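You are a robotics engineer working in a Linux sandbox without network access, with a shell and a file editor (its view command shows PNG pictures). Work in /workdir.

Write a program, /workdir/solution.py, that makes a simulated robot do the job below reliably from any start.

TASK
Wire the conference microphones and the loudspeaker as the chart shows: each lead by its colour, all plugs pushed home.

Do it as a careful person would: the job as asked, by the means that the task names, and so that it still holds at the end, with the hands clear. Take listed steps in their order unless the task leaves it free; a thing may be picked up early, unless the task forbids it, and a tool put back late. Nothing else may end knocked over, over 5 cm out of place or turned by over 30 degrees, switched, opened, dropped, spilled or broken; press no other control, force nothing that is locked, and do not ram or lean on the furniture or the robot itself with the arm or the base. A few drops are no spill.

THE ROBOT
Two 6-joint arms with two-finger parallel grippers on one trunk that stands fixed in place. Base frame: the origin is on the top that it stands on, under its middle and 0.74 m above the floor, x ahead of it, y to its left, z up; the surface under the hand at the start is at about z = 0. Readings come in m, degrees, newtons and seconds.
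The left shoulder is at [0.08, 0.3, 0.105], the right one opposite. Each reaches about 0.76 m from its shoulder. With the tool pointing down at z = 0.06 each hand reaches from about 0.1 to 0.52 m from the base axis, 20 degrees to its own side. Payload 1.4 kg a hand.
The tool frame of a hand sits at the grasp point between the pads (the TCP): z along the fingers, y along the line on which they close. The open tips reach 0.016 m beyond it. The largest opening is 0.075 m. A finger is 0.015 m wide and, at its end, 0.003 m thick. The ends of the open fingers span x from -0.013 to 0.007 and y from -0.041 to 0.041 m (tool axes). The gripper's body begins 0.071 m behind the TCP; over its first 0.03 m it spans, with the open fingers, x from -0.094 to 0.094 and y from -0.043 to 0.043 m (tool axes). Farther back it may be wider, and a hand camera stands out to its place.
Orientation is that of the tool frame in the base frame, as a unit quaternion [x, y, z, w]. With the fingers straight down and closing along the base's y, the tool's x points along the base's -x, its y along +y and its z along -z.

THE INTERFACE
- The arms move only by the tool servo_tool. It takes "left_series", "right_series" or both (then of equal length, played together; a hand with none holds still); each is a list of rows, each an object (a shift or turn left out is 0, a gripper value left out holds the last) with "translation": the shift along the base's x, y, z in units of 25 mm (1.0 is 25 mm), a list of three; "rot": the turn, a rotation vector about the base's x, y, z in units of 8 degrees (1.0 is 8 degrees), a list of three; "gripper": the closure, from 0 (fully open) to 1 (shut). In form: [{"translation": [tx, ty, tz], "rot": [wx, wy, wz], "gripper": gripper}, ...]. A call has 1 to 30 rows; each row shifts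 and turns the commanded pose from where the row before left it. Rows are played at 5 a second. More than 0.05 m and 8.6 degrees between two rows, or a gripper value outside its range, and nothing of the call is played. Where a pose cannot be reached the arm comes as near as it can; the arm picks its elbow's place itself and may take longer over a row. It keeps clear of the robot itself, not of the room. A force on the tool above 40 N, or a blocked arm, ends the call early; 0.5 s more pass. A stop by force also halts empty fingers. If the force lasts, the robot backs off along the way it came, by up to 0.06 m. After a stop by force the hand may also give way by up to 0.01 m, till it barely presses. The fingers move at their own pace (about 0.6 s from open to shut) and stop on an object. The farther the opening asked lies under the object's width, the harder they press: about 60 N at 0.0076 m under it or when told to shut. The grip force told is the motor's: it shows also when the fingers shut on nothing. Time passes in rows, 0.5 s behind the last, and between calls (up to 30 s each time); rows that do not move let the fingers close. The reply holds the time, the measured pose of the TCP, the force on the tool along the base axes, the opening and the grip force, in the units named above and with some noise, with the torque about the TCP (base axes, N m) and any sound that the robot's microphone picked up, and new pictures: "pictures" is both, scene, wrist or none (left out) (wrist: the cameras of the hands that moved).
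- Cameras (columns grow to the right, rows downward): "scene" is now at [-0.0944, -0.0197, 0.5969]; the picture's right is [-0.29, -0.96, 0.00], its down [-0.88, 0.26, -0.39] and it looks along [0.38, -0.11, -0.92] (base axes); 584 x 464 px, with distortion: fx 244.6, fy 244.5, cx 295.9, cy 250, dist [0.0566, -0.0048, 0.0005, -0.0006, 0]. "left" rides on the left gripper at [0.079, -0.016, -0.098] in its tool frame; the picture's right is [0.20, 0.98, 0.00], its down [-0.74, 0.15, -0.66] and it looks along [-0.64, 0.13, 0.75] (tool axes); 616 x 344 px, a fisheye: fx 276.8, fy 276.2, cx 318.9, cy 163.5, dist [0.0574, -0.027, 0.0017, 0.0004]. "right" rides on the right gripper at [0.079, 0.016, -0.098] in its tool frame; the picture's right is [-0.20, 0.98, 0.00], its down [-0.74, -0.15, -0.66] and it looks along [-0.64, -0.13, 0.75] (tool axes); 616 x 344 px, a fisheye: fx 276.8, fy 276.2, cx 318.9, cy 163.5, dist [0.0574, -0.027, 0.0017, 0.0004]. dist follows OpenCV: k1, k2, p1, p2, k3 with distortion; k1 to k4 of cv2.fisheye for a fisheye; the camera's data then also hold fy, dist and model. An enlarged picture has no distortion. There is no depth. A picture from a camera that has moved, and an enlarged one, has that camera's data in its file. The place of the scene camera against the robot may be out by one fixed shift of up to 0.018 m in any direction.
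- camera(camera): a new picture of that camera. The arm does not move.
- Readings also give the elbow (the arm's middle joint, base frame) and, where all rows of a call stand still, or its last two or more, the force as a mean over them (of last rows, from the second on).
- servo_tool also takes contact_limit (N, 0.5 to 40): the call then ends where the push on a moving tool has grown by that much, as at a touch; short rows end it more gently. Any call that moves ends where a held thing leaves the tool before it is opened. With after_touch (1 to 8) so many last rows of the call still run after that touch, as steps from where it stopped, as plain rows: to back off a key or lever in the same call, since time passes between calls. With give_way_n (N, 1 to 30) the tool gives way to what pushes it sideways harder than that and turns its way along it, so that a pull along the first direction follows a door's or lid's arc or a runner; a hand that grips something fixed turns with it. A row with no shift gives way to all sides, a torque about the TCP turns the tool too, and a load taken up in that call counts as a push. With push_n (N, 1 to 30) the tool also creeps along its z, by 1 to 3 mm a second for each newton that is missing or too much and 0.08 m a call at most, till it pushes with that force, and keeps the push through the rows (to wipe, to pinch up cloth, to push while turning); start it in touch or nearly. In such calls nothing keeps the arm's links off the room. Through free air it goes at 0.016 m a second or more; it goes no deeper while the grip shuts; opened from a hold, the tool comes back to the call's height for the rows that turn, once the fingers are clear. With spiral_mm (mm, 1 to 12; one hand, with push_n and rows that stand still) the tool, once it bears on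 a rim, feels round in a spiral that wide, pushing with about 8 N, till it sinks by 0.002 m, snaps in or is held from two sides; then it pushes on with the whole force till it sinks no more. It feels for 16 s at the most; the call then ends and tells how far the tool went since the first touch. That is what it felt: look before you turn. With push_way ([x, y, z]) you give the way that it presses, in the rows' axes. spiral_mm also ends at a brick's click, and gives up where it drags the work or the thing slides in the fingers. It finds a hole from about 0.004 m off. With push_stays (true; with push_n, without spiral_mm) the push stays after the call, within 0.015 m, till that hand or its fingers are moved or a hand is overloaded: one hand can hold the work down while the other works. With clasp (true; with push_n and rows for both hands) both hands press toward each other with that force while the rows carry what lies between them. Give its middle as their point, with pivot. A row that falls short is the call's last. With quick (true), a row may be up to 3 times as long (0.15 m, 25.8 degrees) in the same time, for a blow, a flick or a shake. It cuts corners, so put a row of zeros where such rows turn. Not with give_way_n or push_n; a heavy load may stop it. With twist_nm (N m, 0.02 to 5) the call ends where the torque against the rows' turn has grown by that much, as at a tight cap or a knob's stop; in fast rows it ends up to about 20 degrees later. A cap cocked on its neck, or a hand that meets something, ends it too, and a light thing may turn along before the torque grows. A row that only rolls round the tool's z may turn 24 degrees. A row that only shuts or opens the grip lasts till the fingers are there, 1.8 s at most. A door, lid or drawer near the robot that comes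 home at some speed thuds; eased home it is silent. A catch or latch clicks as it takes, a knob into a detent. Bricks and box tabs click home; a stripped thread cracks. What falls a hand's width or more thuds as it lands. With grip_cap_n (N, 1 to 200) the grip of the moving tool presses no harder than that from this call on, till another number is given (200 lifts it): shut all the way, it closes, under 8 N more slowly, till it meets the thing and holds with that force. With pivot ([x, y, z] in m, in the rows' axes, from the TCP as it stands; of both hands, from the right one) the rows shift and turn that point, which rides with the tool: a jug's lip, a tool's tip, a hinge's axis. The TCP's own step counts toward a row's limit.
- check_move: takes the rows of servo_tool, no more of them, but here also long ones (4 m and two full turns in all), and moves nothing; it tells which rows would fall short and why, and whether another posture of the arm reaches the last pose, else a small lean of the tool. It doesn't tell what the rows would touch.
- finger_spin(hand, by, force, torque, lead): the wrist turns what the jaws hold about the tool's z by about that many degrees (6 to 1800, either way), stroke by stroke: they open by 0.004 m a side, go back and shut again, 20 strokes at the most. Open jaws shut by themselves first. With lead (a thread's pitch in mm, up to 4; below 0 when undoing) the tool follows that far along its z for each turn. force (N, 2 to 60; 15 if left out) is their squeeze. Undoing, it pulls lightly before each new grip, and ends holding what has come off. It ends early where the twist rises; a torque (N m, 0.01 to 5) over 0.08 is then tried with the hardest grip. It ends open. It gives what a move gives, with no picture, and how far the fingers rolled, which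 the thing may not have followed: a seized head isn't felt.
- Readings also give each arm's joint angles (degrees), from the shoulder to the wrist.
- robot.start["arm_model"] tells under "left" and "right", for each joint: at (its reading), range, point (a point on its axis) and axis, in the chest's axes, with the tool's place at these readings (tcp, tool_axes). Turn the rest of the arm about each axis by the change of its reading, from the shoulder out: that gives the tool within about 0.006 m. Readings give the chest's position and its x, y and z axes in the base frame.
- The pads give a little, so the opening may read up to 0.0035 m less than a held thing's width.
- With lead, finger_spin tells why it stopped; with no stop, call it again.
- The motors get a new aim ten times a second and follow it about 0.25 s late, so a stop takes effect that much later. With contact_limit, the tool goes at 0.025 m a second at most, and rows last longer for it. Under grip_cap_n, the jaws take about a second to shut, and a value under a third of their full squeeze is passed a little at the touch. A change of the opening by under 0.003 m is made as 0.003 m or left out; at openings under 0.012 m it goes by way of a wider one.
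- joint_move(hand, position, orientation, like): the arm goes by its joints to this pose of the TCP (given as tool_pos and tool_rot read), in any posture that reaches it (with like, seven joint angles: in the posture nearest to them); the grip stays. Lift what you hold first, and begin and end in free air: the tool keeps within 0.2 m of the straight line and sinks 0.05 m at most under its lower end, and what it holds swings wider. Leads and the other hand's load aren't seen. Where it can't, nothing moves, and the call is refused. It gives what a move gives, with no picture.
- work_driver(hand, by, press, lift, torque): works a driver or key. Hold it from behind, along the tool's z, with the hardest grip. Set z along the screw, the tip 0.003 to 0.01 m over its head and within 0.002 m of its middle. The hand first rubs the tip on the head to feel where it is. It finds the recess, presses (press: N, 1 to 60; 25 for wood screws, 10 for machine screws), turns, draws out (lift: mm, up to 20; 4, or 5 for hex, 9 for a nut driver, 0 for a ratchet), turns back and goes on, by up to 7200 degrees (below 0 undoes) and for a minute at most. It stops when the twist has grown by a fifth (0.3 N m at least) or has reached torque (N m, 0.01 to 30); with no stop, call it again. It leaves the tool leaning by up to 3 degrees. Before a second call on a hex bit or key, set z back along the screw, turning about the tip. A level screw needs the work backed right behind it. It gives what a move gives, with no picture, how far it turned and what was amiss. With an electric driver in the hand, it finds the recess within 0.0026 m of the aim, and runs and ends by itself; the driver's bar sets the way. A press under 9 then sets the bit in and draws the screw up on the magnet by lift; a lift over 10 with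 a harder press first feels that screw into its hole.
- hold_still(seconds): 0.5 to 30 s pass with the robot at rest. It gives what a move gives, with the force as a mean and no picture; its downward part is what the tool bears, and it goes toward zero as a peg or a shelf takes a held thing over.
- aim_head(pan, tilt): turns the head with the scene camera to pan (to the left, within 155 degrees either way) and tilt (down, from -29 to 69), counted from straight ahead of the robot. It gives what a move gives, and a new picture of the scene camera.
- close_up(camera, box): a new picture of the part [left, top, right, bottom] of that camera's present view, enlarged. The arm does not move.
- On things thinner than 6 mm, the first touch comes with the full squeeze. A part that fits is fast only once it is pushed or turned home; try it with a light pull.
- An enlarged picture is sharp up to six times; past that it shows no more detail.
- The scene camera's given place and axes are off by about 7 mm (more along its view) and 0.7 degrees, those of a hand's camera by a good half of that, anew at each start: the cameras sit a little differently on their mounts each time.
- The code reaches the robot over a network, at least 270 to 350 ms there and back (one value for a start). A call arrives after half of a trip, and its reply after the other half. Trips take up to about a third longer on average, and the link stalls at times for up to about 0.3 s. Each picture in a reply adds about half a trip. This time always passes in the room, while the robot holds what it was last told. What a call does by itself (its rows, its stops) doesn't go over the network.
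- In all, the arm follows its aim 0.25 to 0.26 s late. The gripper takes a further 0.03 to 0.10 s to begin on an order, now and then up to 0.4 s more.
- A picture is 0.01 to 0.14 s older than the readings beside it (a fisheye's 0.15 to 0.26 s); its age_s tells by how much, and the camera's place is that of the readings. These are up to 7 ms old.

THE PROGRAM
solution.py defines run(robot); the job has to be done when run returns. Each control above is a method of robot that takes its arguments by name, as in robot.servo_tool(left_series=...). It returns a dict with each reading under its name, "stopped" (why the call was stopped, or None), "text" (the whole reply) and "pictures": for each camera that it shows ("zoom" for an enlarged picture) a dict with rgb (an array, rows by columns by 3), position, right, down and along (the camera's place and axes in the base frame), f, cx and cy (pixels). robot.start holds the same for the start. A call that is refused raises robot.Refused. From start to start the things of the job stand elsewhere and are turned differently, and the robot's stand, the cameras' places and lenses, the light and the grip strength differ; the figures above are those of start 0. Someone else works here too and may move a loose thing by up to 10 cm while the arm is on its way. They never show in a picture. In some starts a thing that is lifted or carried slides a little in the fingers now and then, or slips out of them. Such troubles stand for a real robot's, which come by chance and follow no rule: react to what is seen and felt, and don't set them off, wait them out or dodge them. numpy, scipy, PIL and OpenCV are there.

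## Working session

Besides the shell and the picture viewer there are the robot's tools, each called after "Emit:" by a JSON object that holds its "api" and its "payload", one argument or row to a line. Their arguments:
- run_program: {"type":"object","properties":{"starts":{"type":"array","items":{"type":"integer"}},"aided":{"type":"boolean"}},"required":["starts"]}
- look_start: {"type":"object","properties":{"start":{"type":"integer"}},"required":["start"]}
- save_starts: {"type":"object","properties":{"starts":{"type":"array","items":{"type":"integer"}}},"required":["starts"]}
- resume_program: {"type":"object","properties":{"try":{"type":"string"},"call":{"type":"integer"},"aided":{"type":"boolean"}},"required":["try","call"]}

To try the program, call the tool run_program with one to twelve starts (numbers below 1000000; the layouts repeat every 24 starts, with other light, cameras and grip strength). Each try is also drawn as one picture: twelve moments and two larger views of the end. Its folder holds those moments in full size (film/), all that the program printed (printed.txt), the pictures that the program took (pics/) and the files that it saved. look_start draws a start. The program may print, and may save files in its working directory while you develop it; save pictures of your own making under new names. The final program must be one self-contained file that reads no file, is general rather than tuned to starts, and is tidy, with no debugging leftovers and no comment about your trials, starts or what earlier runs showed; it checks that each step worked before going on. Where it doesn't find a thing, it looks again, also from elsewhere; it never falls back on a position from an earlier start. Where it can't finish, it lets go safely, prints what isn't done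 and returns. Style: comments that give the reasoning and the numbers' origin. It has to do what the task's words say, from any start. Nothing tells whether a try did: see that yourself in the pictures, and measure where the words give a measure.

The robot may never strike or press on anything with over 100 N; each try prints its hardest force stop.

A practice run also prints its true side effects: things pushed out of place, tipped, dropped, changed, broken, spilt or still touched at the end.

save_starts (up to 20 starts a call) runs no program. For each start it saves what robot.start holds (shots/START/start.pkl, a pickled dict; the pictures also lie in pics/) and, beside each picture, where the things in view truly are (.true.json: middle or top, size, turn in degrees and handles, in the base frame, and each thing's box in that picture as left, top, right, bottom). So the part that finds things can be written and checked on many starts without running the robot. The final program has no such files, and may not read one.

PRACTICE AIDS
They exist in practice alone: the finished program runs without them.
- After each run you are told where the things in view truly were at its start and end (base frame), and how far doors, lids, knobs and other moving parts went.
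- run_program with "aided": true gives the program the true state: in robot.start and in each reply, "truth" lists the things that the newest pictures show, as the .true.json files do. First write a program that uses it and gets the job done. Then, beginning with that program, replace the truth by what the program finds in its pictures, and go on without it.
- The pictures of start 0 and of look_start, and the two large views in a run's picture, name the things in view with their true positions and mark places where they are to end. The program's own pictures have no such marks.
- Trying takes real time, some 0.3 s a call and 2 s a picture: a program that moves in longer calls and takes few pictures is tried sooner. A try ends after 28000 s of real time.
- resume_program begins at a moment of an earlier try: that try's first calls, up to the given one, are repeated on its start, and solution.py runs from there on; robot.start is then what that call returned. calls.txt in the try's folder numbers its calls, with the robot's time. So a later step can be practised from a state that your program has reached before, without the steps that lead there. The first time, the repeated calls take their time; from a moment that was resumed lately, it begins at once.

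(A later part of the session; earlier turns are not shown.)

```bash
cd /workdir && cat src/85_hands.py src/90_job.py; cat exp/dbg.py exp/e13.py exp/e15.py; cat build.sh
```

```text
# ------------------------------------------------------------------------------------------------
# Handling a plug
# ------------------------------------------------------------------------------------------------

# What the shut jaws read on each part, in mm: the pads give by about one.
WIDTHS = {"flat body": (16.0, 14.1), "round body": (14.1, 14.1),
          "flat nose": (10.5, 7.0), "round nose": (5.4, 5.4)}  # across the plug's y, and its z


def turned_like(pose, other, angles=(0, 180)):
    """A plug's pose, rolled by that one of some angles which brings it nearest to another."""
    options = pose @ turn(X, np.array(angles) * DEG)
    return options[(options[:, :3, :3] * other[:3, :3]).sum((1, 2)).argmax()]


def squared(held, angles):
    """A plug's pose in the tool frame after the jaws have centred it and squared it up."""
    pitch = np.arctan2(-held[Z, X], held[X, X])
    return turned_like(shift(held[X, 3], 0, held[Z, 3]) @ turn(Y, pitch), held, angles)


def guesses_round(view, pose, depths, swings):
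    """A pose, also nearer and further (mm), and swung about the line of sight (degrees)."""
    middle = pose[:3, 3]
    ray = (middle - view.eye) / length(middle - view.eye)
    return np.array([from_vector(np.r_[middle + ray * depth * MM, ray * swing * DEG])
                     @ shift(*-middle) @ pose for depth in depths for swing in swings])


class Hands:
    def __init__(self, rig, bench):
        self.rig, self.bench = rig, bench
        self.plug = None  # the shape that is being handled
        self.anchor = None  # where its cable is fast, if the other end is in
        self.held = {}  # hand -> the plug's pose in its tool frame

    # -- moving ----------------------------------------------------------------------------------

    def fold(self, hand):
        """Lift a hand from where it starts and fold the arm, before anything is known of the room."""
        rig = self.rig
        tool, q = rig.tool(hand), rig.joints(hand)
        out = length(tool[:2, 3] - ARM_BASE[hand][:2])
        stops = [q, rest_joints(hand, q[0], out, min(tool[Z, 3] + 0.06, 0.3), 12 * DEG),
                 rest_joints(hand, q[0], out, 0.3, 40 * DEG), rest_joints(hand)]
        rig.follow(hand, np.vstack([joint_line(hand, a, b) for a, b in zip(stops, stops[1:])]))

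    def calibrate(self, hand):
        """Find how the camera sits on a hand, against one background after another."""
        rig = self.rig
        for pitch in (58, 72, 50, 85, 65):
            posture = rest_joints(hand, out=0.24, height=0.37, pitch=pitch * DEG)
            rig.follow(hand, joint_line(hand, rig.joints(hand), posture), FULL_OPENING)
            backdrop = hand_view(rig, hand, 0.27, 0.07)
            sightings = []
            for opening in (0.04, 0.012):
                opening = rig.grip(hand, opening)
                view = hand_view(rig, hand, 0.27, 0.07)
                sightings.append((view, rig.tool(hand), opening, fingertip_pixels(view, backdrop)))
            rig.grip(hand, FULL_OPENING)
            fix = None if any(s[-1] is None for s in sightings) else fit_mount(sightings)
            if fix is not None:
                rig.mount[hand] = fix @ rig.mount[hand]
                rig.follow(hand, joint_line(hand, rig.joints(hand), rest_joints(hand)))
                return
        raise Setback(f"the {hand} camera does not show its fingertips")

    def travel(self, hand, goal, opening=None):
        """Go to joint angles by a free way; with a plug, slowly and within its cable's reach."""
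        rig = self.rig

        def room(q):
            balls = rig.balls(hand, q)
            gaps = [self.bench.clearance(balls), ball_clearance(balls, rig.balls(OTHER[hand]))]
            if hand in self.held and self.anchor is not None:
                tail = place(tool_pose(hand, q) @ self.held[hand], TAIL)
                gaps.append(LEASH + 0.04 - length(tail - self.anchor))
            return np.min(gaps, 0)

        if joint_room(goal) < 0:
            raise Setback(f"the {hand} arm does not reach")
        if np.abs(goal - rig.joints(hand)).max() > 1.5 * DEG:
            pace = 0.015 if hand in self.held else 0.03
            rig.follow(hand, plan_route(hand, rig.joints(hand), goal, room, pace), opening)

    def stand_off(self, hand, tool):
        self.travel(hand, joints_for(hand, tool @ shift(z=-STAND_OFF)), LOOK_OPENING)

    def rest(self, hand):
        self.travel(hand, rest_joints(hand))

    # -- gripping --------------------------------------------------------------------------------

    def look_at_plug(self, hand, guess, first=False):
        """The plug's pose as a hand's camera sees it.  A first look searches much more widely."""
        rig = self.rig
        view = hand_view(rig, hand, 0.4 if first else 0.36, 0.15)
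        guesses = guesses_round(view, guess, (0, -18, 18), (0, -10, 10)) if first else guess[None]
        fit = locate(view, self.plug, guesses, (20, 20, 20, 5, 5, 5), 0.035 if first else 0.012,
                     rig.finger_solids(hand))
        if fit.support < 0.45:
            raise Setback(f"the {hand} camera does not show the {self.plug.colour} plug")
        return fit.pose

    def close_in(self, hand, pose, hold, opening=NEAR_OPENING):
        """Steer the open jaws round the plug, looking again after each move."""
        rig = self.rig
        for back, tolerance in ((0.02, 4 * MM), (0.0, 2 * MM)):
            for _ in range(4):
                rig.glide(hand, pose @ hold @ shift(z=-back), opening=opening)
                pose = self.look_at_plug(hand, pose)
                distance, angle = gap(*(tool @ shift(z=FINGERTIP[0, Z]) for tool in
                                        (rig.tool(hand), pose @ hold @ shift(z=-back))))
                if distance < tolerance and angle < 5 * DEG:
                    break
            if distance > 2.5 * tolerance:
                raise Setback(f"the {hand} hand does not get to the plug")
        return pose

    def take(self, hand, pose, part):
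        """Shut the jaws on the plug's body or nose; their opening shows which way round it is."""
        rig = self.rig
        held = inverse(rig.tool(hand)) @ pose
        width = rig.grip(hand, 0.0) / MM
        off = np.abs(width - np.array(WIDTHS[("round " if self.plug.is_round else "flat ") + part]))
        if off.min() > 1.6:
            rig.grip(hand, NEAR_OPENING)
            raise Setback(f"the {hand} hand shut on {width:.1f} mm, not on a plug's {part}")
        self.hold(hand, squared(held, [90 * k for k in range(4) if off[k % 2] == off.min()]))

    def hold(self, hand, held):
        self.held[hand] = held
        axis = place(held, grid(np.linspace(-0.03, self.plug.tip - 0.005, 7), 0, 0))
        self.rig.load[hand] = np.c_[axis, np.full(len(axis), PLUG_RADIUS)]

    def let_go(self, hand):
        rig = self.rig
        if rig.opening(hand) < NEAR_OPENING - 3 * MM:
            rig.grip(hand, NEAR_OPENING)
        self.held.pop(hand, None)
        rig.load[hand] = NO_LOAD
        path = rig.line(hand, rig.tool(hand) @ shift(z=-STAND_OFF))
        rig.follow(hand, np.clip(path, JOINT_LOW, JOINT_HIGH))

    def lay_down(self, hand, wish):
        rig = self.rig
        tool = plan_lay_down(self.bench, hand, self.held[hand], rig.load[hand], wish, self.anchor)
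        self.travel(hand, joints_for(hand, shift(z=0.03) @ tool))
        rig.glide(hand, tool, 0.005)
        self.let_go(hand)

    def pick(self, hand, pose, hold):
        rig = self.rig
        self.stand_off(hand, pose @ hold)
        seen = self.close_in(hand, self.look_at_plug(hand, pose, first=True), hold)
        self.take(hand, seen, "body")
        self.bench.correct((seen - pose)[:3, 3] * [0.4, 0.4, 0])
        rig.glide(hand, shift(z=0.05) @ rig.tool(hand))

    def pass_to(self, taker, meeting, part):
        rig, giver = self.rig, OTHER[taker]
        self.held[giver] = turned_like(self.held[giver], inverse(meeting.grasps[giver]))
        self.travel(giver, joints_for(giver, meeting.pose @ inverse(self.held[giver])))
        pose = rig.tool(giver) @ self.held[giver]
        self.stand_off(taker, pose @ meeting.grasps[taker])
        self.plug.jaws = rig.finger_solids(giver, inverse(self.held[giver]))
        pose = self.close_in(taker, self.look_at_plug(taker, pose, True), meeting.grasps[taker])
        self.plug.jaws = ()
        self.take(taker, pose, part)
        self.let_go(giver)

    # -- plugging in -----------------------------------------------------------------------------

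    def check_hold(self, hand, view):
        """Follow a plug that has slid in the jaws: along the pads, or turning between them.

        Its own cable, or a glint, can draw a fit aside, so the pose from the time of the grip is
        kept unless another one fits clearly better.
        """
        tool, covers = self.rig.tool(hand), self.rig.finger_solids(hand)
        pose = tool @ self.held[hand]
        fit = fit_outline(view, self.plug, pose, (0.01, 0.1, 0.01, 0.01, 0.01, 0.01), 0, covers,
                          axes=tool)
        if fit.support < 0.85:
            pads = tool @ shift(z=0.01)
            turned = pads @ turn(Y, np.array([0, -15, 15, -30, 30]) * DEG) @ inverse(pads) @ pose
            slid = locate(view, self.plug, turned, (2, 0.1, 2, 0.01, 2, 0.01), 0.009, covers, tool)
            if slid.support > max(fit.support + 0.1, 0.6):
                fit = slid
                self.hold(hand, inverse(tool) @ slid.pose)
        if fit.support < 0.35:
            raise Setback(f"the {self.plug.colour} plug is no longer in place in the fingers")

    def look_at_socket(self, hand, unit, first=False):
        """Update where the held plug and a unit are, from one picture of the hand's camera."""
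        rig, plug = self.rig, self.plug
        view = hand_view(rig, hand, 0.45, 0.15)
        self.check_hold(hand, view)
        pose = rig.tool(hand) @ self.held[hand]
        covers = rig.finger_solids(hand) + [place(pose, plug.body), place(pose, plug.nose)]
        guesses = guesses_round(view, unit.pose, *((range(-24, 25, 12), (0, -5, 5)) if first
                                                   else ((0, -7, 7), [0])))
        fit = locate(view, unit, guesses, (20, 20, 20, 4, 4, 4), 0.03 if first else 0.015, covers)
        if fit.support < 0.45:
            raise Setback(f"the {hand} camera does not show {unit.name}")
        unit.pose = fit.pose

    def plug_in(self, hand, key, side):
        """Put the held plug into a socket and push it home; its cable is kept to one `side`."""
        rig, plug = self.rig, self.plug
        unit = replace(self.bench.units[key[0]])  # as this hand sees it, with its arm's errors
        _, seat = plan_seat(self.bench, hand, plug, key, inverse(self.held[hand]))

        def tool_for(x, y, z):  # with the plug's tip here in the socket's frame, in mm
            return (unit.socket(key[1]) @ shift(x * MM, y * MM, z * MM + plug.tip - PLUG_FACE)
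                    @ seat @ inverse(self.held[hand]))

        def look(first=False):
            self.look_at_socket(hand, unit, first)
            return place(inverse(unit.socket(key[1])) @ rig.tool(hand), self.tip(hand)) / MM

        self.travel(hand, joints_for(hand, tool_for(-40, 45 * side, 50)))
        look(first=True)
        for aside in (55, 35, -35, 0):
            rig.glide(hand, tool_for(-4, aside * side, 14), 0.008)
            rig.glide(hand, tool_for(-4, 0, 10), 0.008)
            for _ in range(5):
                tip = look()
                if np.all(np.abs(tip - (-4, 0, 6)) < (2.5, 1.6, 6)):
                    break
                rig.glide(hand, tool_for(-4, 0, 5), 0.008)
            rows, *keys = np.array([(0, -4, tip[Z], 0), (4, -4, 0, 0), (6, -4, -1, 3),
                                    (20, 7, -2, 3), (26, 3, -8, 5)]).T
            x, z, force = (np.interp(np.arange(rows[-1]) + 1, rows, each) for each in keys)
            down = -unit.pose[:3, Z]
            reply = rig.stroke(hand, tool_for(x, 0, z), self.tip(hand), np.outer(force, down))
            if look()[Z] < -2:
                for force in (10, 15, 20, 24, 28):
                    if not snapped(reply):
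                        reply = rig.press(hand, self.tip(hand), force * down)
            rig.press(hand, self.tip(hand), 0 * down)
            tip = look()
            if snapped(reply):
                self.bench.plugged[key] = plug.colour
                return self.let_go(hand)
            z = np.linspace(tip[Z], 10, 12)
            rig.stroke(hand, tool_for(0, 0, z), self.tip(hand), np.outer(-4 * (z < 0), down))
        raise Setback(f"the {plug.colour} plug does not click into {' '.join(key)}")

    def tip(self, hand):
        return place(self.held[hand], [self.plug.tip, 0, 0])


def snapped(reply):
    return "snap" in str(reply.get("heard"))
# ------------------------------------------------------------------------------------------------
# The job
# ------------------------------------------------------------------------------------------------

def cheapest_of(plan, options):
    """The option with the cheapest plan, and that plan; a plan starts with its cost."""
    plans, trouble = [], Setback("the plug is not in sight")
    for option in options:
        try:
            plans.append((option, plan(*option)))
        except Setback as setback:
            trouble = setback
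    if not plans:
        raise trouble
    return min(plans, key=lambda each: each[1][0])


class Job:
    def __init__(self, robot):
        self.rig, self.bench = Rig(robot), Bench()
        self.lookout, self.hands = Lookout(self.rig, self.bench), Hands(self.rig, self.bench)
        self.wiring = {}  # (unit, socket) -> colour

    def prepare(self):
        for hand in HANDS:
            self.hands.fold(hand)
        for hand in HANDS:
            self.hands.calibrate(hand)
        self.lookout.find_units()
        self.wiring = {("CHAIR", "OUT"): "blue", ("GUEST", "IN"): "blue",
                       ("CHAIR", "IN"): "red", ("CONTROL", "MICS"): "red",
                       ("GUEST", "OUT"): "yellow", ("CLERK", "IN"): "yellow",
                       ("CONTROL", "SPEAKER"): "white", ("SPEAKER", "IN"): "white"}

    def connect(self, key):
        bench, hands = self.bench, self.hands
        plug = hands.plug = Plug(self.wiring[key])
        other = next(k for k, colour in self.wiring.items() if colour == plug.colour and k != key)
        anchored = other in bench.plugged
        hands.anchor = place(bench.socket(other) @ SEATED, TAIL) if anchored else None
        near = place((bench.socket(key) + bench.socket(other)) / 2, [-0.1, 0, -0.03])
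        poses = self.lookout.loose_plugs(plug, near, 2 - anchored)
        other_end = hands.anchor if anchored else np.mean(poses, 0)[:3, 3] if poses else None

        def plan(hand, pose):
            side = (pose[:3, 3] - near) @ (bench.socket(other) - bench.socket(key))[:3, 3] * 400
            if plug.is_round:
                with suppress(Setback):
                    cost, hold = plan_direct_pick(bench, hand, pose)
                    return side + cost + plan_seat(bench, hand, plug, key, hold)[0] + 3, hold, None
            cost, hold = plan_pick(bench, hand, pose)
            final_cost, final = plan_plugging(bench, hand, plug, key)
            return side + cost + final_cost, hold, final

        (worker, pose), (_, hold, final) = cheapest_of(plan, itertools.product(HANDS, poses))
        helper = OTHER[worker]
        hands.pick(worker, pose, hold)
        if final is not None:
            _, meetings = plan_hand_over(bench, worker, plug, inverse(hands.held[worker]), final,
                                         other_end, anchored)
            hands.pass_to(helper, meetings[0], "nose")
            hands.pass_to(worker, meetings[1], "body")
            hands.rest(helper)
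        side = np.sign((inverse(bench.socket(key)) @ bench.socket(other))[Y, 3])
        hands.plug_in(worker, key, -side if anchored else side)
        hands.rest(worker)

    def recover(self, key):
        """After a setback: lay down what is held, and fold the arms."""
        rig, hands = self.rig, self.hands
        hands.plug.jaws = ()
        holding = [hand for hand in hands.held if rig.opening(hand) > 2 * MM][:1]
        for hand in sorted(HANDS, key=lambda hand: hand in holding):
            if hand in holding:
                hands.lay_down(hand, self.bench.socket(key) @ shift(-0.12, 0, -UNIT_HEIGHT))
            elif np.abs(rig.joints(hand) - rest_joints(hand)).max() > 3 * DEG:
                hands.let_go(hand)
            hands.rest(hand)
import pickle,time
np.set_printoptions(precision=1,suppress=True,linewidth=200)
LOG=[]
_logf=None
def dump(e):
    global _logf
    if _logf is None: _logf=open('log.pkl','wb')
    pickle.dump(e,_logf);_logf.flush()
def note(*a):
    with open('notes.txt','a') as f: print('[%d]'%len(LOG),*a,file=f)
_call=Rig.call
def _c(s,control,**k):
    r=_call(s,control,**k)
    e=dict(name=control,k=k,told={h:q.copy() for h,q in s.told.items()},r={a:b for a,b in s.reading.items() if a!='pictures'},pics=list(r['pictures']),mount=dict(s.mount),truth=r.get('truth'))
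    LOG.append(control);e['n']=len(LOG);dump(e)
    known=('t','left_','right_','chest','head','stopped','text','pictures','truth')
    ex={a:b for a,b in r.items() if not (a in known or a.startswith(known[1:5]) or 'joints allow' in a or 'stops so far' in a)}
    if control=='servo_tool' and (ex or r['stopped']): note('EXTRA',r['stopped'],ex)
    return r
Rig.call=_c
_follow=Rig.follow
def _f(s,hand,path,*a,**k):
    q0=s.joints(hand);lag=s.lag[hand].copy()
    r=_follow(s,hand,path,*a,**k)
    dump(dict(name='follow',n=len(LOG),hand=hand,q0=q0,path=path,q1=s.joints(hand),lag=lag))
    return r
Rig.follow=_f
import os,sys,copy
_NP=[0]
def _draw(view,shape,pose,text,covers=(),half=.04,size=300):
    c=view.pixels(pose[:3,3]);h=half*view.scale(pose[:3,3])
    if isinstance(shape,Unit) or h>view.size[0]/2: c=view.size/2;h=view.size[0]/2
    k=size/(2*h);off=c-h
    im=cv2.warpAffine(cv2.GaussianBlur(view.rgb,(0,0),max(.3,.3/k)),np.array([[k,0,(-off[0]+.5)*k-.5],[0,k,(-off[1]+.5)*k-.5]]),(size,size))
    im=np.clip(im*1.25,0,255).astype(np.uint8)
    P,n,_=shape.outline(view,pose);H=hidden(view,place(pose,P),covers)
    for p,hh in zip((view.pixels(place(pose,P))-off+.5)*k-.5,H):
        x,y=int(round(p[0])),int(round(p[1]))
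        if 0<=x<size and 0<=y<size: im[y,x]=(255,0,255) if hh else (0,255,0)
    cv2.putText(im,text,(2,12),0,.45,(255,255,255))
    os.makedirs('f',exist_ok=True);_NP[0]+=1
    cv2.imwrite('fit_%03d_%d.jpg'%(len(LOG),_NP[0]),im[:,:,::-1],[cv2.IMWRITE_JPEG_QUALITY,95,cv2.IMWRITE_JPEG_SAMPLING_FACTOR,cv2.IMWRITE_JPEG_SAMPLING_FACTOR_444])
U6=np.repeat([MM,DEG],3)
_locate=locate
def locate(view,shape,guesses,doubt,reach,covers=(),*a,**k):
    f=_locate(view,shape,guesses,doubt,reach,covers,*a,**k)
    dump(dict(name='locate',n=len(LOG),shape=getattr(shape,'colour',None) or shape.name,guesses=guesses,doubt=doubt,reach=reach,covers=covers,cam=view.pose,pose=f.pose,support=f.support,by=sys._getframe(2).f_code.co_name))
    if view.eye[2]<.5:
        _draw(view,shape,f.pose,'%d %.2f'%(len(LOG),f.support),covers)
        note('  fit %.2f'%f.support,to_vector(inverse(guesses[0])@f.pose)/U6)
    return f
def wrapm(cls,name,show=False):
    fn=getattr(cls,name)
    def w(s,*a,**k):
        note(name,*[x for x in a if isinstance(x,(str,tuple))],'t=%.0f'%s.rig.reading['t'])
        r=fn(s,*a,**k)
        if show: note('  ->',r)
        return r
    setattr(cls,name,w)
def checkpoint(job,**extra):
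    d=lambda o:{k:v for k,v in o.__dict__.items() if k not in('rig','bench','robot','units','hands','lookout','plug')}
    st=dict(rig=d(job.rig),units={n:u.pose for n,u in job.bench.units.items()},bench=d(job.bench),job=d(job),hands=d(job.hands),lookout=d(job.lookout),plug=job.hands.plug and job.hands.plug.colour,extra=extra)
    pickle.dump(st,open('ck%d.pkl'%len(LOG),'wb'));note('CHECKPOINT')
def restore(robot,file):
    st=pickle.load(open(file,'rb'));job=Job.__new__(Job);job.rig=Rig.__new__(Rig);job.rig.__dict__.update(st['rig']);job.rig.robot=robot
    job.bench=Bench();job.bench.__dict__.update(st['bench']);job.__dict__.update(st['job'])
    job.hands=Hands(job.rig,job.bench);job.lookout=Lookout(job.rig,job.bench);job.hands.__dict__.update(st['hands']);job.lookout.__dict__.update(st['lookout'])
    job.hands.plug=st['plug'] and Plug(st['plug'])
    for n,p in st['units'].items(): job.bench.units[n].pose=p
    LOG.extend([0]*int(file.split('ck')[-1][:-4]))
    return job,st['extra']
for _n in ('pick','pass_to','plug_in','let_go'): wrapm(Hands,_n)
_take=Hands.take
def _t(s,hand,pose,part):
    h0=inverse(s.rig.tool(hand))@pose
    try: _take(s,hand,pose,part)
    finally: note('take',hand,part,'%.1f'%(s.rig.opening(hand)*1e3),h0[:3,3]*1e3,'pitch %.0f'%(np.arctan2(-h0[2,0],h0[0,0])/DEG))
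Hands.take=_t
_las=Hands.look_at_socket
def _l(s,hand,unit,*a,**k):
    _las(s,hand,unit,*a,**k)
    P=inverse(unit.pose)@s.rig.tool(hand)@s.held[hand]@shift(x=s.plug.tip)
    note('   tip',P[:3,3]*1e3,'axis',P[:2,0]/DEG,'yaw %.1f'%(np.arctan2(P[1,1],P[0,1])/DEG))
Hands.look_at_socket=_l
_press=Rig.press
def _p(s,hand,point,force):
    r=_press(s,hand,point,force);note('   press %.0f'%length(force),r.get(hand+'_mean force'),r.get('heard'));return r
Rig.press=_p
_connect=Job.connect
def _cn(s,key):
    checkpoint(s);note('CONNECT',key,'t=%.0f'%s.rig.reading['t'])
    try: _connect(s,key)
    except Setback as e: note('SETBACK',e);raise
Job.connect=_cn
wrapm(Job,'recover');wrapm(Hands,'lay_down')
_lp=Lookout.loose_plugs
def _lpp(s,*a,**k):
    r=_lp(s,*a,**k);note('loose',[(p[:3,3]*1e3,round(heading(p)/DEG),round(-np.arcsin(p[2,0])/DEG)) for p in r]);return r
Lookout.loose_plugs=_lpp
def run(robot):
    job=Job(robot);job.prepare()
    try:
        for key in job.wiring: job.connect(key)
    except Setback as e: print(key,e)
    job.lookout.view(np.array([.35,-.08,0]),.35)
def run(robot):
    job=Job(robot);job.prepare()
    import json
    pos=robot.start['left_tool_pos']
    s=min(range(24),key=lambda s:length(np.array(pickle.load(open(f'/workdir/shots/{s}/start.pkl','rb'))['pictures']['scene']['position'])-robot.start['pictures']['scene']['position']))
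    colour=['white','red','blue','yellow'][s%4] if s!=23 else 'red'
    for key in [k for k in job.wiring if job.wiring[k]==colour]:
        for attempt in range(2):
            try: job.connect(key);print(key,'ok');break
            except Setback as e:
                print(key,e);job.lookout.view(np.array([.35,-.08,0]),.35);job.recover(key)
            if job.rig.reading['t']>200: break
        if key not in job.bench.plugged: break
    checkpoint(job)
    job.lookout.view(job.bench.socket(key)[:3,3],.22)
#!/bin/bash
# ./build.sh            -> final solution.py
# ./build.sh a.py b.py  -> solution.py with the dev layers appended
cd /workdir
python3 - "$@" <<'P'
import sys,glob
lib='\n\n\n'.join(open(f).read().strip('\n') for f in sorted(glob.glob('src/*.py')))+'\n'
open('lib.py','w').write(lib)
s=lib+''.join('\n\n'+open(f).read() for f in sys.argv[1:])
compile(s,'solution.py','exec')
open('solution.py','w').write(s)
P
```

View /workdir/start0/pics/000_scene.png

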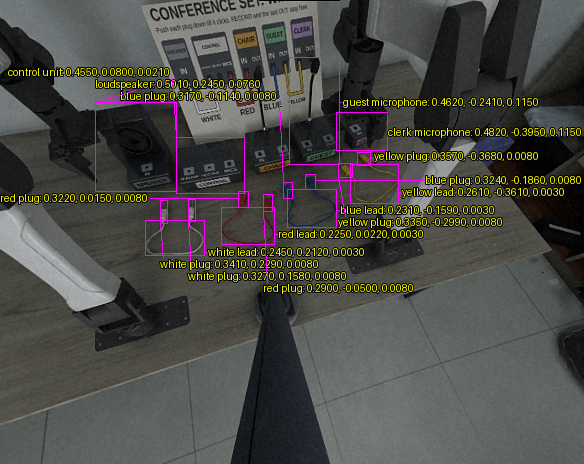

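```bash
cd /workdir && cat fits.py big.py tx.py rep.py; sed -n '/CONNECT/,$p' runs/026_start5/notes.txt | cut -c1-150 | tail -75; python3 fits.py 026_start5 130 165
```

```text
import sys
from dev import *
d=glob.glob('/workdir/runs/'+sys.argv[1]+'*')[0];a,b=(int(sys.argv[2]),int(sys.argv[3])) if len(sys.argv)>2 else (0,1e9)
F=sorted(glob.glob(d+'/fit_*.jpg'),key=lambda f:[int(x) for x in os.path.basename(f)[4:-4].split('_')])
F=[f for f in F if a<=int(os.path.basename(f).split('_')[1])<=b]
sc=float(sys.argv[4]) if len(sys.argv)>4 else 1
tile([cv2.imread(f)[:,:,::-1] for f in F],min(len(F),int(5/sc)),'/workdir/v/a.png',sc)
import sys
from dev import *
from lib import *
ns=[int(x) for x in sys.argv[2].split(',')]
half=float(sys.argv[3])*1e-3 if len(sys.argv)>3 else .024
size=int(sys.argv[4]) if len(sys.argv)>4 else 600
ims=[]
for e in locates(sys.argv[1]):
    if e['n'] in ns and e['camera']!='scene':
        v=viewof(e);s=shapeof(e);print(e['n'],v.size,v.focus,v.scale(e['pose'][:3,3])*1e-3,place(v.from_base,e['pose'][:3,3])*1e3)
        ims.append(cropfit(v,s,e['pose'],half,size,'%d %.2f'%(e['n'],e['support']),gain=1.7))
tile(ims,min(1500//size,len(ims)),'v/a.png')
import sys
from dev import *
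d=glob.glob('/workdir/runs/'+sys.argv[1]+'*')[0];ns=[int(x) for x in sys.argv[2].split(',')]
h=sys.argv[3] if len(sys.argv)>3 else 'right'
for e in readlog(d):
    if e.get('n') in ns and 'r' in e:
        print(e['n'],e['name'],{k:(len(v) if 'series' in k else v) for k,v in e['k'].items()})
        for l in e['r']['text'].split('\n'):
            if not l.startswith(('left_' if h=='right' else 'right_','chest','head')) and 'elbow' not in l and 'rot' not in l: print('   ',l[:300])
def rep(p,a,b,n=1):
    s=open(p).read();assert a in s,(p,a[:60]);open(p,'w').write(s.replace(a,b) if n==0 else s.replace(a,b,n))
def between(p,a,b,new):
    s=open(p).read();i=s.index(a);j=s.index(b,i+1) if b else len(s);open(p,'w').write(s[:i]+new+s[j:])
[84]    tip [ -0.4  33.8 -12.9] axis [-0.3 -0.1] yaw 179.7
[84] let_go left t=157
[87] CHECKPOINT
[87] CONNECT ('CONTROL', 'MICS') t=166
[88] loose [(array([378.7,  48.3,   7.6]), -138, 2)]
[88] pick left t=166
[91]   fit 0.89 [13.4 -3.1  3.5  1.1 13.6  6.8]
[93]   fit 0.91 [-1.9 -0.2  1.7  2.7  1.   0.3]
[95]   fit 0.83 [ 3.2  0.5 -0.4  1.1 -1.7 -0.3]
[97]   fit 0.87 [-1.8 -0.2  0.8 -2.6  0.8 -0. ]
[99]   fit 0.92 [ 0.8 -0.1 -0.9  1.6 -0.7 -0.1]
[101]   fit 0.85 [-1.1  0.2  0.5 -1.1  0.5  0.2]
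[102] take left body 16.0 [-1.1  0.8 12.1] pitch -179
[103] pass_to right nose t=192
[106]   fit 0.72 [-10.5  -2.7  -2.    0.7   4.3   0.5]
[108]   fit 0.62 [-1.7  0.2 -1.3  1.5 -0.4 -0.5]
[110]   fit 0.64 [ 2.  -0.4  1.2 -0.9 -0.3  0.2]
[112]   fit 0.68 [ 0.1  0.1  0.5 -0.4  0.   0. ]
[113] take right nose 10.2 [ 1.   1.2 34.7] pitch 90
[113] let_go left t=212
[115] pass_to left body t=216
[119]   fit 0.89 [ 3.1  0.1  3.3 -2.9 -0.5 -1.1]
[121]   fit 0.95 [-0.4  0.8 -1.   2.5  0.7  2. ]
[123]   fit 0.93 [ 0.   0.4  0.1  0.  -0.  -0.1]
[124] take left body 14.1 [ 0.2  0.5 10.1] pitch -57
[124] let_go right t=237
[127] plug_in left ('CONTROL', 'MICS') t=247
[129]   fit 0.94 [ 20.2   2.1 -10.   -0.5  -1.3  -0.1]
[129]    tip [-38.7 -11.3  49.8] axis [-1.   0.4] yaw 179.6
[132]   fit 0.92 [-0.9 -0.2 -0.5 -0.2 -0.   0. ]
[132]    tip [ -5.  -54.2  10.1] axis [-0.4  0.6] yaw -179.9
[134]   fit 0.87 [ 0.1 -0.4  0.2 -0.   0.  -0.1]
[134]   fit 0.92 [0.2 0.8 0.  0.1 0.1 0.1]
[134]    tip [ -4.5 -55.6   4. ] axis [-0.   0.1] yaw 180.0
[136]   fit 0.83 [-0.2  0.3  0.2 -0.   0.   2.4]
[136]   fit 0.93 [-0.7 -0.7 -1.   0.2  0.   0. ]
[136]    tip [ -4.1 -55.8   0.1] axis [-0.7 -0.3] yaw 179.2
[137]    press 0 [0.15, 0.35, 0.77] None
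[138]   fit 0.83 [-0.2  0.3  0.2 -0.   0.   2.4]
[138]   fit 0.93 [ 0.1 -0.3  0.8 -0.1 -0.  -0.1]
[138]    tip [ -4.  -55.8   0.1] axis [-0.6 -0.3] yaw 179.2
[142]   fit 0.92 [ 0.5  0.7  0.2 -0.  -0.   0.1]
[142]    tip [ -5.5 -55.8   9.2] axis [-0.   0.2] yaw 179.8
[144]   fit 0.81 [-0.2  0.4  0.2 -0.   0.   3. ]
[144]   fit 0.91 [-0.7 -0.9 -1.   0.1  0.  -0.1]
[144]    tip [ -4.5 -56.4   0.1] axis [-0.6 -0.1] yaw 179.4
[145]    press 0 [-0.3, 0.59, 0.35] None
[146]   fit 0.80 [-0.2  0.3  0.2 -0.   0.   3.1]
[146]   fit 0.91 [ 0.  -0.   1.  -0.  -0.1 -0. ]
[146]    tip [ -4.4 -56.5   0.1] axis [-0.5 -0.1] yaw 179.4
[150]   fit 0.92 [ 0.7  0.8  0.3 -0.   0.   0.1]
[150]    tip [ -5.2 -58.    8.6] axis [0.1 0.2] yaw 179.8
[152]   fit 0.92 [ 0.2 -0.1 -0.4 -0.1 -0.1 -0.1]
[152]    tip [ -4.8 -55.9   4.1] axis [-0.2  0.2] yaw -179.9
[154]   fit 0.79 [-0.3  0.5  0.2 -0.   0.   3.3]
[154]   fit 0.91 [-1.  -0.2 -0.8  0.2  0.2  0.2]
[154]    tip [ -3.5 -56.7   0.1] axis [-0.3 -0.3] yaw 179.4
[155]    press 0 [-1.12, 0.96, 0.41] None
[156]   fit 0.82 [-0.2  0.4  0.2 -0.   0.   3.2]
[156]   fit 0.91 [ 0.5  0.1  0.9 -0.  -0.2 -0. ]
[156]    tip [ -3.4 -56.8   0.1] axis [-0.3 -0.3] yaw 179.4
[160]   fit 0.91 [ 0.1 -0.2 -0.1 -0.1  0.  -0.2]
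[160]    tip [ -3.7 -56.5   9. ] axis [-0.1  0.3] yaw -179.8
[162]   fit 0.76 [-0.2  0.4  0.2 -0.   0.   2.8]
[162]   fit 0.91 [-0.8 -0.5 -0.9  0.   0.2  0. ]
[162]    tip [ -5.6 -54.9   0.1] axis [-0.5  0.3] yaw 179.3
[163]    press 0 [-0.33, 0.34, 0.64] None
[164]   fit 0.78 [-0.2  0.3  0.2 -0.   0.   2.7]
[164]   fit 0.91 [ 0.6  0.   1.1  0.  -0.2 -0.1]
[164]    tip [ -5.5 -54.9   0.1] axis [-0.5  0.3] yaw 179.3
[165] SETBACK the red plug does not click into CONTROL MICS
[166] recover ('CONTROL', 'MICS') t=340
[166] lay_down left t=340
[169] let_go left t=353
[172] CHECKPOINT
```

View /workdir/v/a.png

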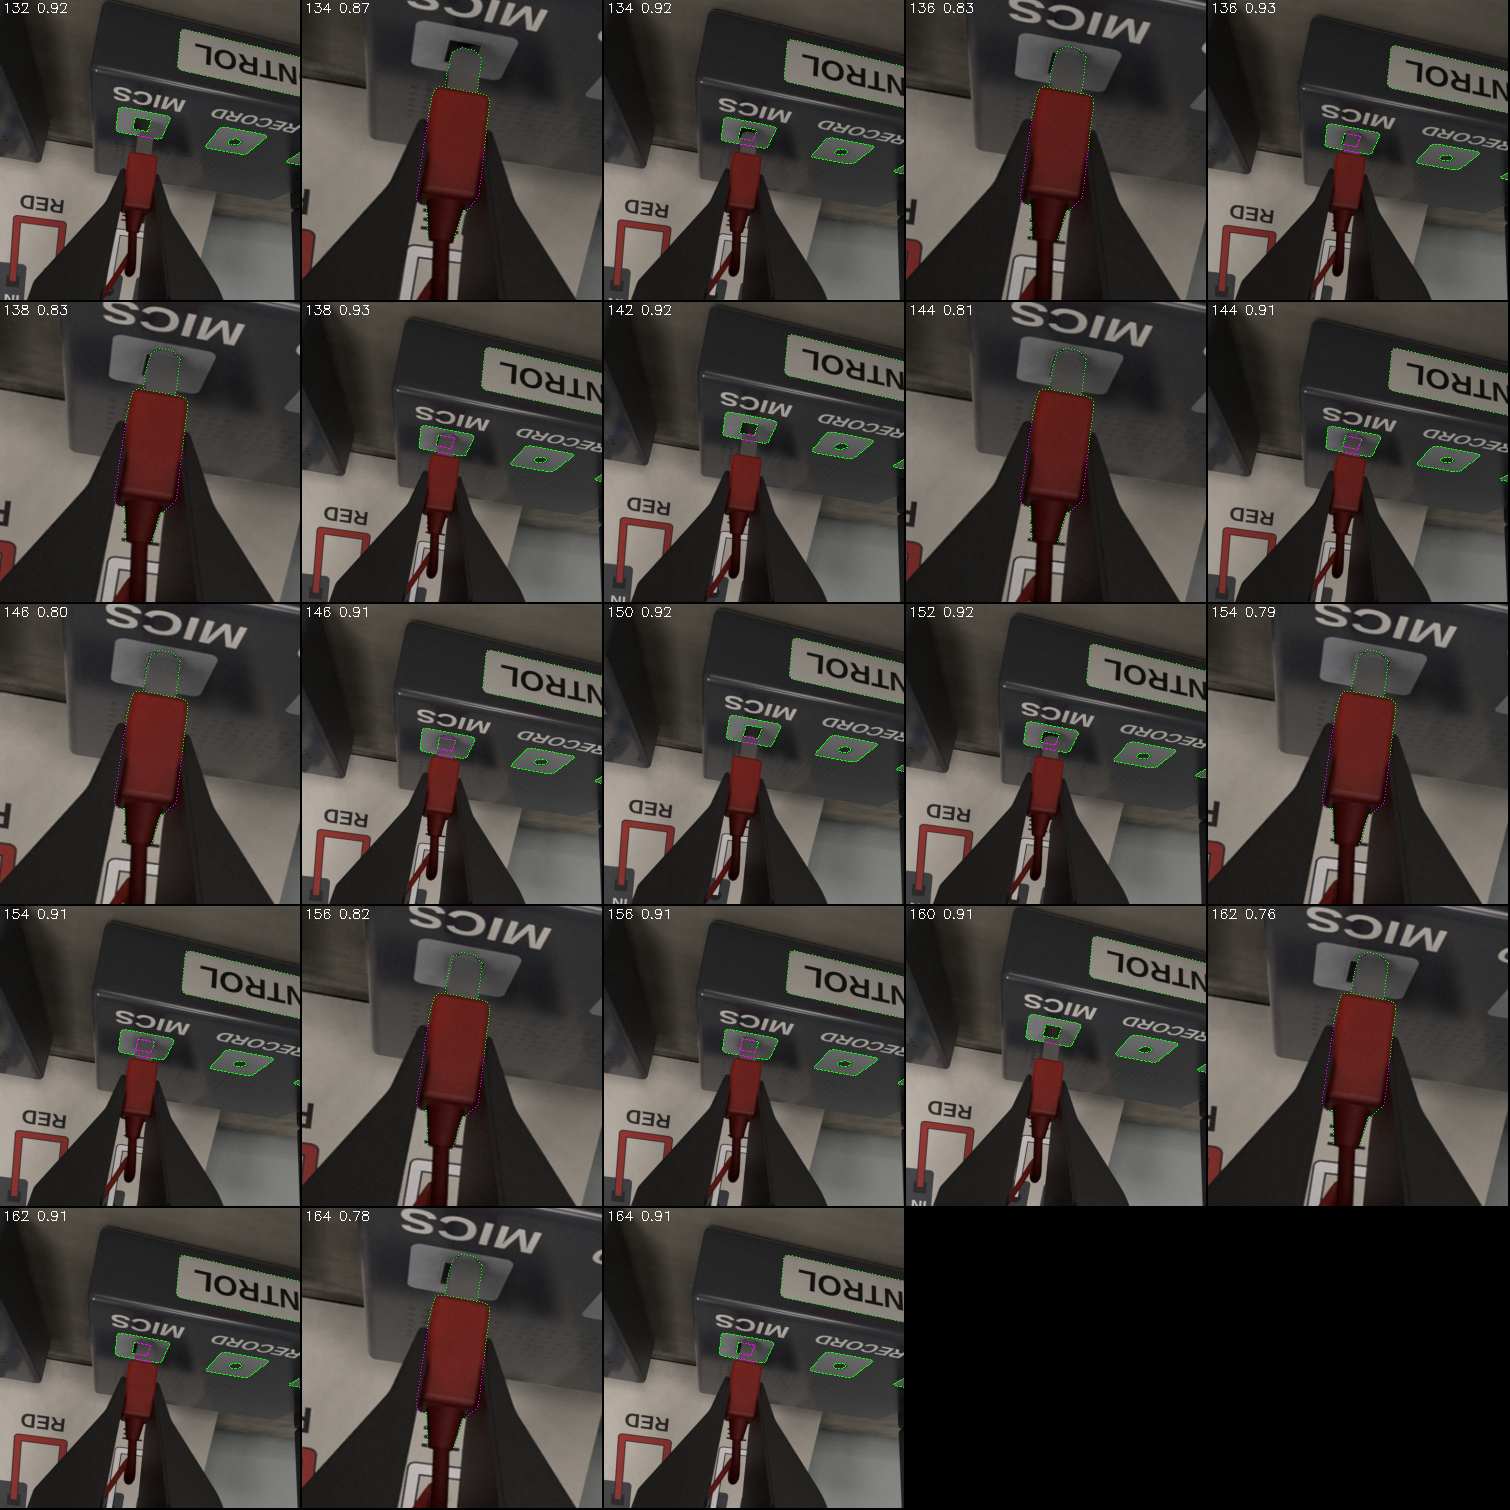

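```bash
cd /workdir && python3 tx.py 026_start5 133,135,143,153 left | grep -E "servo|pos|force:|joint ang"; cat t14.py exp/e14.py dev.py truthlib.py t18.py
```

```text
133 servo_tool {'left_series': 4}
    left_tool_pos: [0.4267, 0.0724, 0.0859]
    left_force: [0.9, -0.4, 0.4]
    left_finger_force: 59.0
    left_joint angles: [36.2, 17.1, 0.0, 97.0, 36.4, 109.1, 30.9]
135 servo_tool {'left_series': 28}
    left_tool_pos: [0.4269, 0.0717, 0.0809]
    left_force: [1.6, -2.3, 9.0]
    left_mean force: [2.11, -2.43, 9.54]
    left_finger_force: 59.2
    left_joint angles: [35.9, 17.6, 0.0, 97.2, 35.9, 107.9, 30.2]
143 servo_tool {'left_series': 28}
    left_tool_pos: [0.4263, 0.0704, 0.0809]
    left_force: [1.9, -2.6, 9.0]
    left_mean force: [1.65, -2.15, 9.25]
    left_finger_force: 59.1
    left_joint angles: [36.2, 17.8, 0.0, 97.0, 36.2, 108.4, 30.5]
153 servo_tool {'left_series': 28}
    left_tool_pos: [0.4272, 0.0706, 0.081]
    left_force: [1.8, -2.1, 8.4]
    left_mean force: [2.06, -2.5, 8.49]
    left_finger_force: 58.5
    left_joint angles: [36.1, 17.7, 0.0, 97.3, 35.7, 108.4, 30.5]
from dev import *
from lib import *
from truthlib import things
import time,sys
NM={'SPEAKER':'loudspeaker','CONTROL':'control unit','CHAIR':'chair microphone','GUEST':'guest microphone','CLERK':'clerk microphone'}
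W={'white':[('CONTROL','SPEAKER'),('SPEAKER','IN')],'red':[('CHAIR','IN'),('CONTROL','MICS')],'blue':[('CHAIR','OUT'),('GUEST','IN')],'yellow':[('GUEST','OUT'),('CLERK','IN')]}
def world(s):
    T=things(s);D={t['name']:t for t in T};b=Bench()
    for n in b.units:
        if NM[n] in D: t=D[NM[n]];b.units[n].pose=shift(*t['centre'][:2],.042)@turn(Z,(t['yaw']+90)*DEG)@shift(x=-.0286)
    if s in (20,23):
        d=glob.glob('runs/01[12]_start%d'%s)[0];S=[]
        V=[View(load(e['file'])) for e in readlog(d) if e['name']=='close_up'][:6]
        for v,m in zip(V,itertools.product((.25,.52),(-.34,0,.34))): S+=sight_units(v,m,.3,make_units().values())
        F=best_sightings(S);off=b.units['CONTROL'].pose[:3,3]-F['CONTROL'].pose[:3,3]
        for n in F: b.units[n].pose=shift(*off)@F[n].pose
    if b.units['CHAIR'].pose is None:
        P=b.units['GUEST'].pose.copy();P[:3,3]=.54*P[:3,3]+.46*b.units['CONTROL'].pose[:3,3];b.units['CHAIR'].pose=P
    PL={c:[shift(*t['centre'][:2],.0075)@turn(Z,(t['yaw']+90)*DEG) for t in T if t['name']==c+' plug'] for c in W}
    return b,PL
def desc(H,w):
    v=H[0].grasps[OTHER[w]]
    return 'q%d s%d '%(abs(v[1,1])<.5,round(np.arccos(-v[0,2])/DEG))+' '.join('%s y%.0f d%.0f'%(np.round(m.pose[:3,3]*100).astype(int),heading(m.pose)/DEG,-np.arcsin(m.pose[2,0])/DEG) for m in H)
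if __name__=='__main__':
  for s in map(int,sys.argv[1:]):
    b,PL=world(s)
    for c in W:
        pl=Plug(c);P=sorted(PL[c],key=lambda p:p[1,3]*(1 if c in('white','red') else -1))
        for i,key in enumerate(W[c]):
            out=[]
            for h in HANDS:
                try:
                    if c=='white' and s in(20,23):
                        c2,g=plan_direct_pick(b,h,P[i]);c1,seat=plan_seat(b,h,pl,key,g);out.append('%s direct %.1f %.1f'%(h[0],c2,c1));continue
                    c1,fin=plan_plugging(b,h,pl,key);c2,g=plan_pick(b,h,P[i]);t=time.time()
                    c3,H=plan_hand_over(b,h,pl,g,fin,place(b.socket(W[c][0])@SEATED,TAIL) if i else P[1][:3,3],i==1)
                    out.append('%s %.1f(%d) %.1f %.1f %s'%(h[0],c1,round(np.arccos(fin[0,2])/DEG),c2,c3,desc(H,h)))
                except Setback as e: out.append(h[0]+' '+str(e)[-12:])
            print(s,c[0],i,' | '.join(out))
  print(time.time()-t)
def trials(self,hand,key,seat,cases):
    rig,plug=self.rig,self.plug
    unit=replace(self.bench.units[key[0]]);nose=plug.tip-PLUG_FACE
    def tool_at(x,y,z,tilt,yaw=0):
        return unit.socket(key[1])@shift(x*MM,y*MM,z*MM)@turn(Z,yaw*DEG)@turn(Y,tilt*DEG)@shift(z=nose)@seat@inverse(self.held[hand])
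    def tip(): return place(inverse(unit.socket(key[1]))@rig.tool(hand)@self.held[hand],[plug.tip,0,0])/MM
    def ax(): return (inverse(unit.pose)@rig.tool(hand)@self.held[hand])[:2,0]/DEG
    self.look_at_socket(hand,unit,first=True)
    rig.glide(hand,tool_at(0,0,18,0),.008);self.look_at_socket(hand,unit)
    for dx,dy,tilt,dt,yaw,F in cases:
        for k in range(4):
            rig.glide(hand,tool_at(dx-4,dy,5,tilt+dt,yaw),.008);self.look_at_socket(hand,unit)
            if length(tip()[:2]-[dx-4,dy])<1.2: break
        t0=tip()
        keys=np.array([(0,-4,t0[2],tilt,0),(4,-4,0,tilt,0),(6,-4,-1,tilt,F),(20,7,-2,tilt,F),(26,3,-8,0,F+2)])
        x,z,t,f=[np.interp(np.arange(1,27),keys[:,0],c) for c in keys.T[1:]]
        pt=place(self.held[hand],[plug.tip,0,0])
        r=rig.stroke(hand,tool_at(x+dx,dy,z,t+dt,yaw),pt,-f[:,None]*unit.pose[:3,2])
        self.look_at_socket(hand,unit)
        note('CASE',(dx,dy,tilt,dt,yaw,F),k,t0,'->',tip(),ax(),r.get(hand+'_mean force'),r.get('heard'))
        rig.press(hand,pt,np.zeros(3))
        for k in range(3):
            rig.glide(hand,shift(z=.014)@rig.tool(hand),.004);self.look_at_socket(hand,unit)
            if tip()[2]>1: break
CASES=[(dx,dy,tilt,dt,yaw,F) for tilt,F in ((0,3),(4,2),(4,4)) for dx,dy,dt,yaw in ((0,0,0,0),(-3,0,0,0),(3,0,0,0),(0,2,0,0),(0,-2,0,0),(0,0,4,3),(0,0,-4,-3))]
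def run(robot):
    job,x=restore(robot,'/workdir/runs/024_start3/ck68.pkl')
    trials(job.hands,x['hand'],x['key'],x['seat'],CASES)
import json,numpy as np,cv2,glob
def load(f):
    f=f[:-4] if f.endswith('.png') else f
    p=json.load(open(f+'.json'));p={k:(np.array(v) if isinstance(v,list) else v) for k,v in p.items()}
    p['rgb']=cv2.imread(f+'.png')[:,:,::-1].copy();return p
def proj(p,P):
    d=np.asarray(P)-p['position'];z=d@p['along']
    return np.stack([p['cx']+p['f']*(d@p['right'])/z,p['cy']+p['f']*(d@p['down'])/z],-1)
def rect(p,x0,x1,y0,y1,z,res):
    X,Y=np.meshgrid(np.arange(x1,x0,-res),np.arange(y1,y0,-res),indexing='ij')
    uv=proj(p,np.stack([X,Y,0*X+z],-1)).astype(np.float32)
    return cv2.remap(p['rgb'],uv[...,0],uv[...,1],cv2.INTER_CUBIC)
def save(f,im): cv2.imwrite(f,im[:,:,::-1] if im.ndim==3 else im)
def last(k=1): return sorted(glob.glob('/workdir/runs/*'))[-k]
def plot(series,w=420,h=260,title='',dots=False):
    """series: list of (x,y)"""
    im=np.full((h,w,3),255,np.uint8);X=np.concatenate([np.ravel(s[0]) for s in series]);Y=np.concatenate([np.ravel(s[1]) for s in series])
    x0,x1,y0,y1=X.min(),X.max()+1e-9,Y.min(),Y.max()+1e-9
    C=[(200,0,0),(0,0,220),(0,150,0),(200,130,0),(150,0,150),(0,150,150)]
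    for k,(x,y) in enumerate(series):
        P=np.stack([40+(np.array(x)-x0)/(x1-x0)*(w-50),h-20-(np.array(y)-y0)/(y1-y0)*(h-35)],1).astype(np.int32)
        if not dots: cv2.polylines(im,[P],False,C[k%6],1,cv2.LINE_AA)
        for p in P: cv2.circle(im,tuple(map(int,p)),1,C[k%6],-1)
    for t,p in ((f'{y1:.3g}',(0,20)),(f'{y0:.3g}',(0,h-20)),(f'{x0:.3g}',(35,h-5)),(f'{x1:.3g}',(w-45,h-5)),(title,(w//2-30,12))): cv2.putText(im,t,p,0,.4,(0,0,0))
    return im
import pickle,os
def readlog(d):
    out=[]
    with open(d+'/log.pkl','rb') as f:
        while True:
            try: out.append(pickle.load(f))
            except EOFError: break
    zs=sorted(glob.glob(d+'/pics/*_zoom.png'),key=lambda f:int(os.path.basename(f).split('_')[0]))
    es=[e for e in out if e['name']=='close_up']
    for e,z in zip(es,zs[len(zs)-len(es):] if len(zs)>=len(es) else zs): e['file']=z
    return out
def toolof(e,h):
    from scipy.spatial.transform import Rotation
    T=np.eye(4);T[:3,3]=e['r'][h+'_tool_pos'];T[:3,:3]=Rotation.from_quat(e['r'][h+'_tool_rot']).as_matrix();return T
def tile(ims,cols,out=None,scale=1):
    ims=[np.clip(i if i.ndim==3 else np.dstack([i]*3),0,255).astype(np.uint8) for i in ims]
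    if scale!=1: ims=[cv2.resize(i,None,fx=scale,fy=scale,interpolation=cv2.INTER_AREA if scale<1 else cv2.INTER_CUBIC) for i in ims]
    h=max(i.shape[0] for i in ims)+2;w=max(i.shape[1] for i in ims)+2
    W=np.zeros((h*((len(ims)+cols-1)//cols),w*cols,3),np.uint8)
    for k,i in enumerate(ims): W[k//cols*h:k//cols*h+i.shape[0],k%cols*w:k%cols*w+i.shape[1]]=i
    if out: save(out,W)
    return W
np.set_printoptions(precision=1,suppress=True,linewidth=200)
def drawfit(im,view,shape,pose,col=(0,255,0),k=1,off=(0,0)):
    import lib
    P,n,_=shape.outline(view,pose)
    for p in (view.pixels(lib.place(pose,P))-off+.5)*k-.5:
        x,y=int(round(p[0])),int(round(p[1]))
        if 0<=x<im.shape[1] and 0<=y<im.shape[0]: im[y,x]=col
def cropfit(view,shape,pose,half=.035,size=300,text='',gain=1.3,more=()):
    c=view.pixels(pose[:3,3]);h=half*view.scale(pose[:3,3]);k=size/(2*h);off=c-h
    im=cv2.warpAffine(view.rgb,np.array([[k,0,(-off[0]+.5)*k-.5],[0,k,(-off[1]+.5)*k-.5]]),(size,size),flags=cv2.INTER_CUBIC)
    im=np.clip(im*gain,0,255).astype(np.uint8)
    if shape is not None: drawfit(im,view,shape,pose,k=k,off=off)
    for sh,p,col in more: drawfit(im,view,sh,p,col,k=k,off=off)
    cv2.putText(im,text,(2,12),0,.4,(255,255,255));return im
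def locates(run):
    import lib
    d='/workdir/runs/'+run[:-1] if run.endswith('/') else glob.glob('/workdir/runs/'+run+'*')[0];f=None;out=[]
    for e in readlog(d):
        if e['name']=='close_up': f=e
        if e['name']=='locate' and 'file' in f:
            e['file']=f['file'];e['camera']=f['k']['camera'];e['call']=f;e['run']=d;out.append(e)
    return out
def viewof(e):
    import lib
    p=load(e['file']);return lib.View(p,e['cam']@np.linalg.inv(lib.View(p).pose))
def shapeof(e):
    import lib
    return lib.Plug(e['shape']) if e['shape'].islower() else lib.make_units()[e['shape']]
U6=np.repeat([1e-3,np.pi/180],3)
import json,numpy as np
def things(s):
    seen={}
    for c in ['scene','left','right']:
        for t in json.load(open(f'/workdir/shots/{s%24}/pics/000_{c}.true.json'))['things']:
            seen[(t['name'],tuple(t['centre']))]=t
    return list(seen.values())
from dev import *
from lib import *
import time
ims=[]
for r,ns in (('026_start2/',(78,80)),('026_start9/',(83,91)),('026_start7/',(80,))):
    for e in locates(r):
        if e['n'] in ns:
            v=viewof(e);s=shapeof(e);P=e['pose'];t=time.time()
            base=shift(*P[:3,3])@turn(Z,heading(P));R=[]
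            for dip in (0,20,40):
                for roll in range(0,180,30):
                    g=base@turn(Y,dip*DEG)@turn(X,roll*DEG)
                    f=fit_outline(v,s,g,(20,20,20,20,15,15),5*MM,e['covers']);R.append(f)
            R.sort(key=lambda f:-f.support)
            print(r,e['n'],'%.2fs'%(time.time()-t),' '.join('%.2f(%d,%d,%d z%d)'%(f.support,*(Rotation.from_matrix(f.pose[:3,:3]).as_euler('ZYX',degrees=True)%[360,360,180]),f.pose[2,3]*1e3) for f in R[:7]))
            ims.append(cropfit(v,s,R[0].pose,.03,300))
tile(ims,5,'v/a.png')
```

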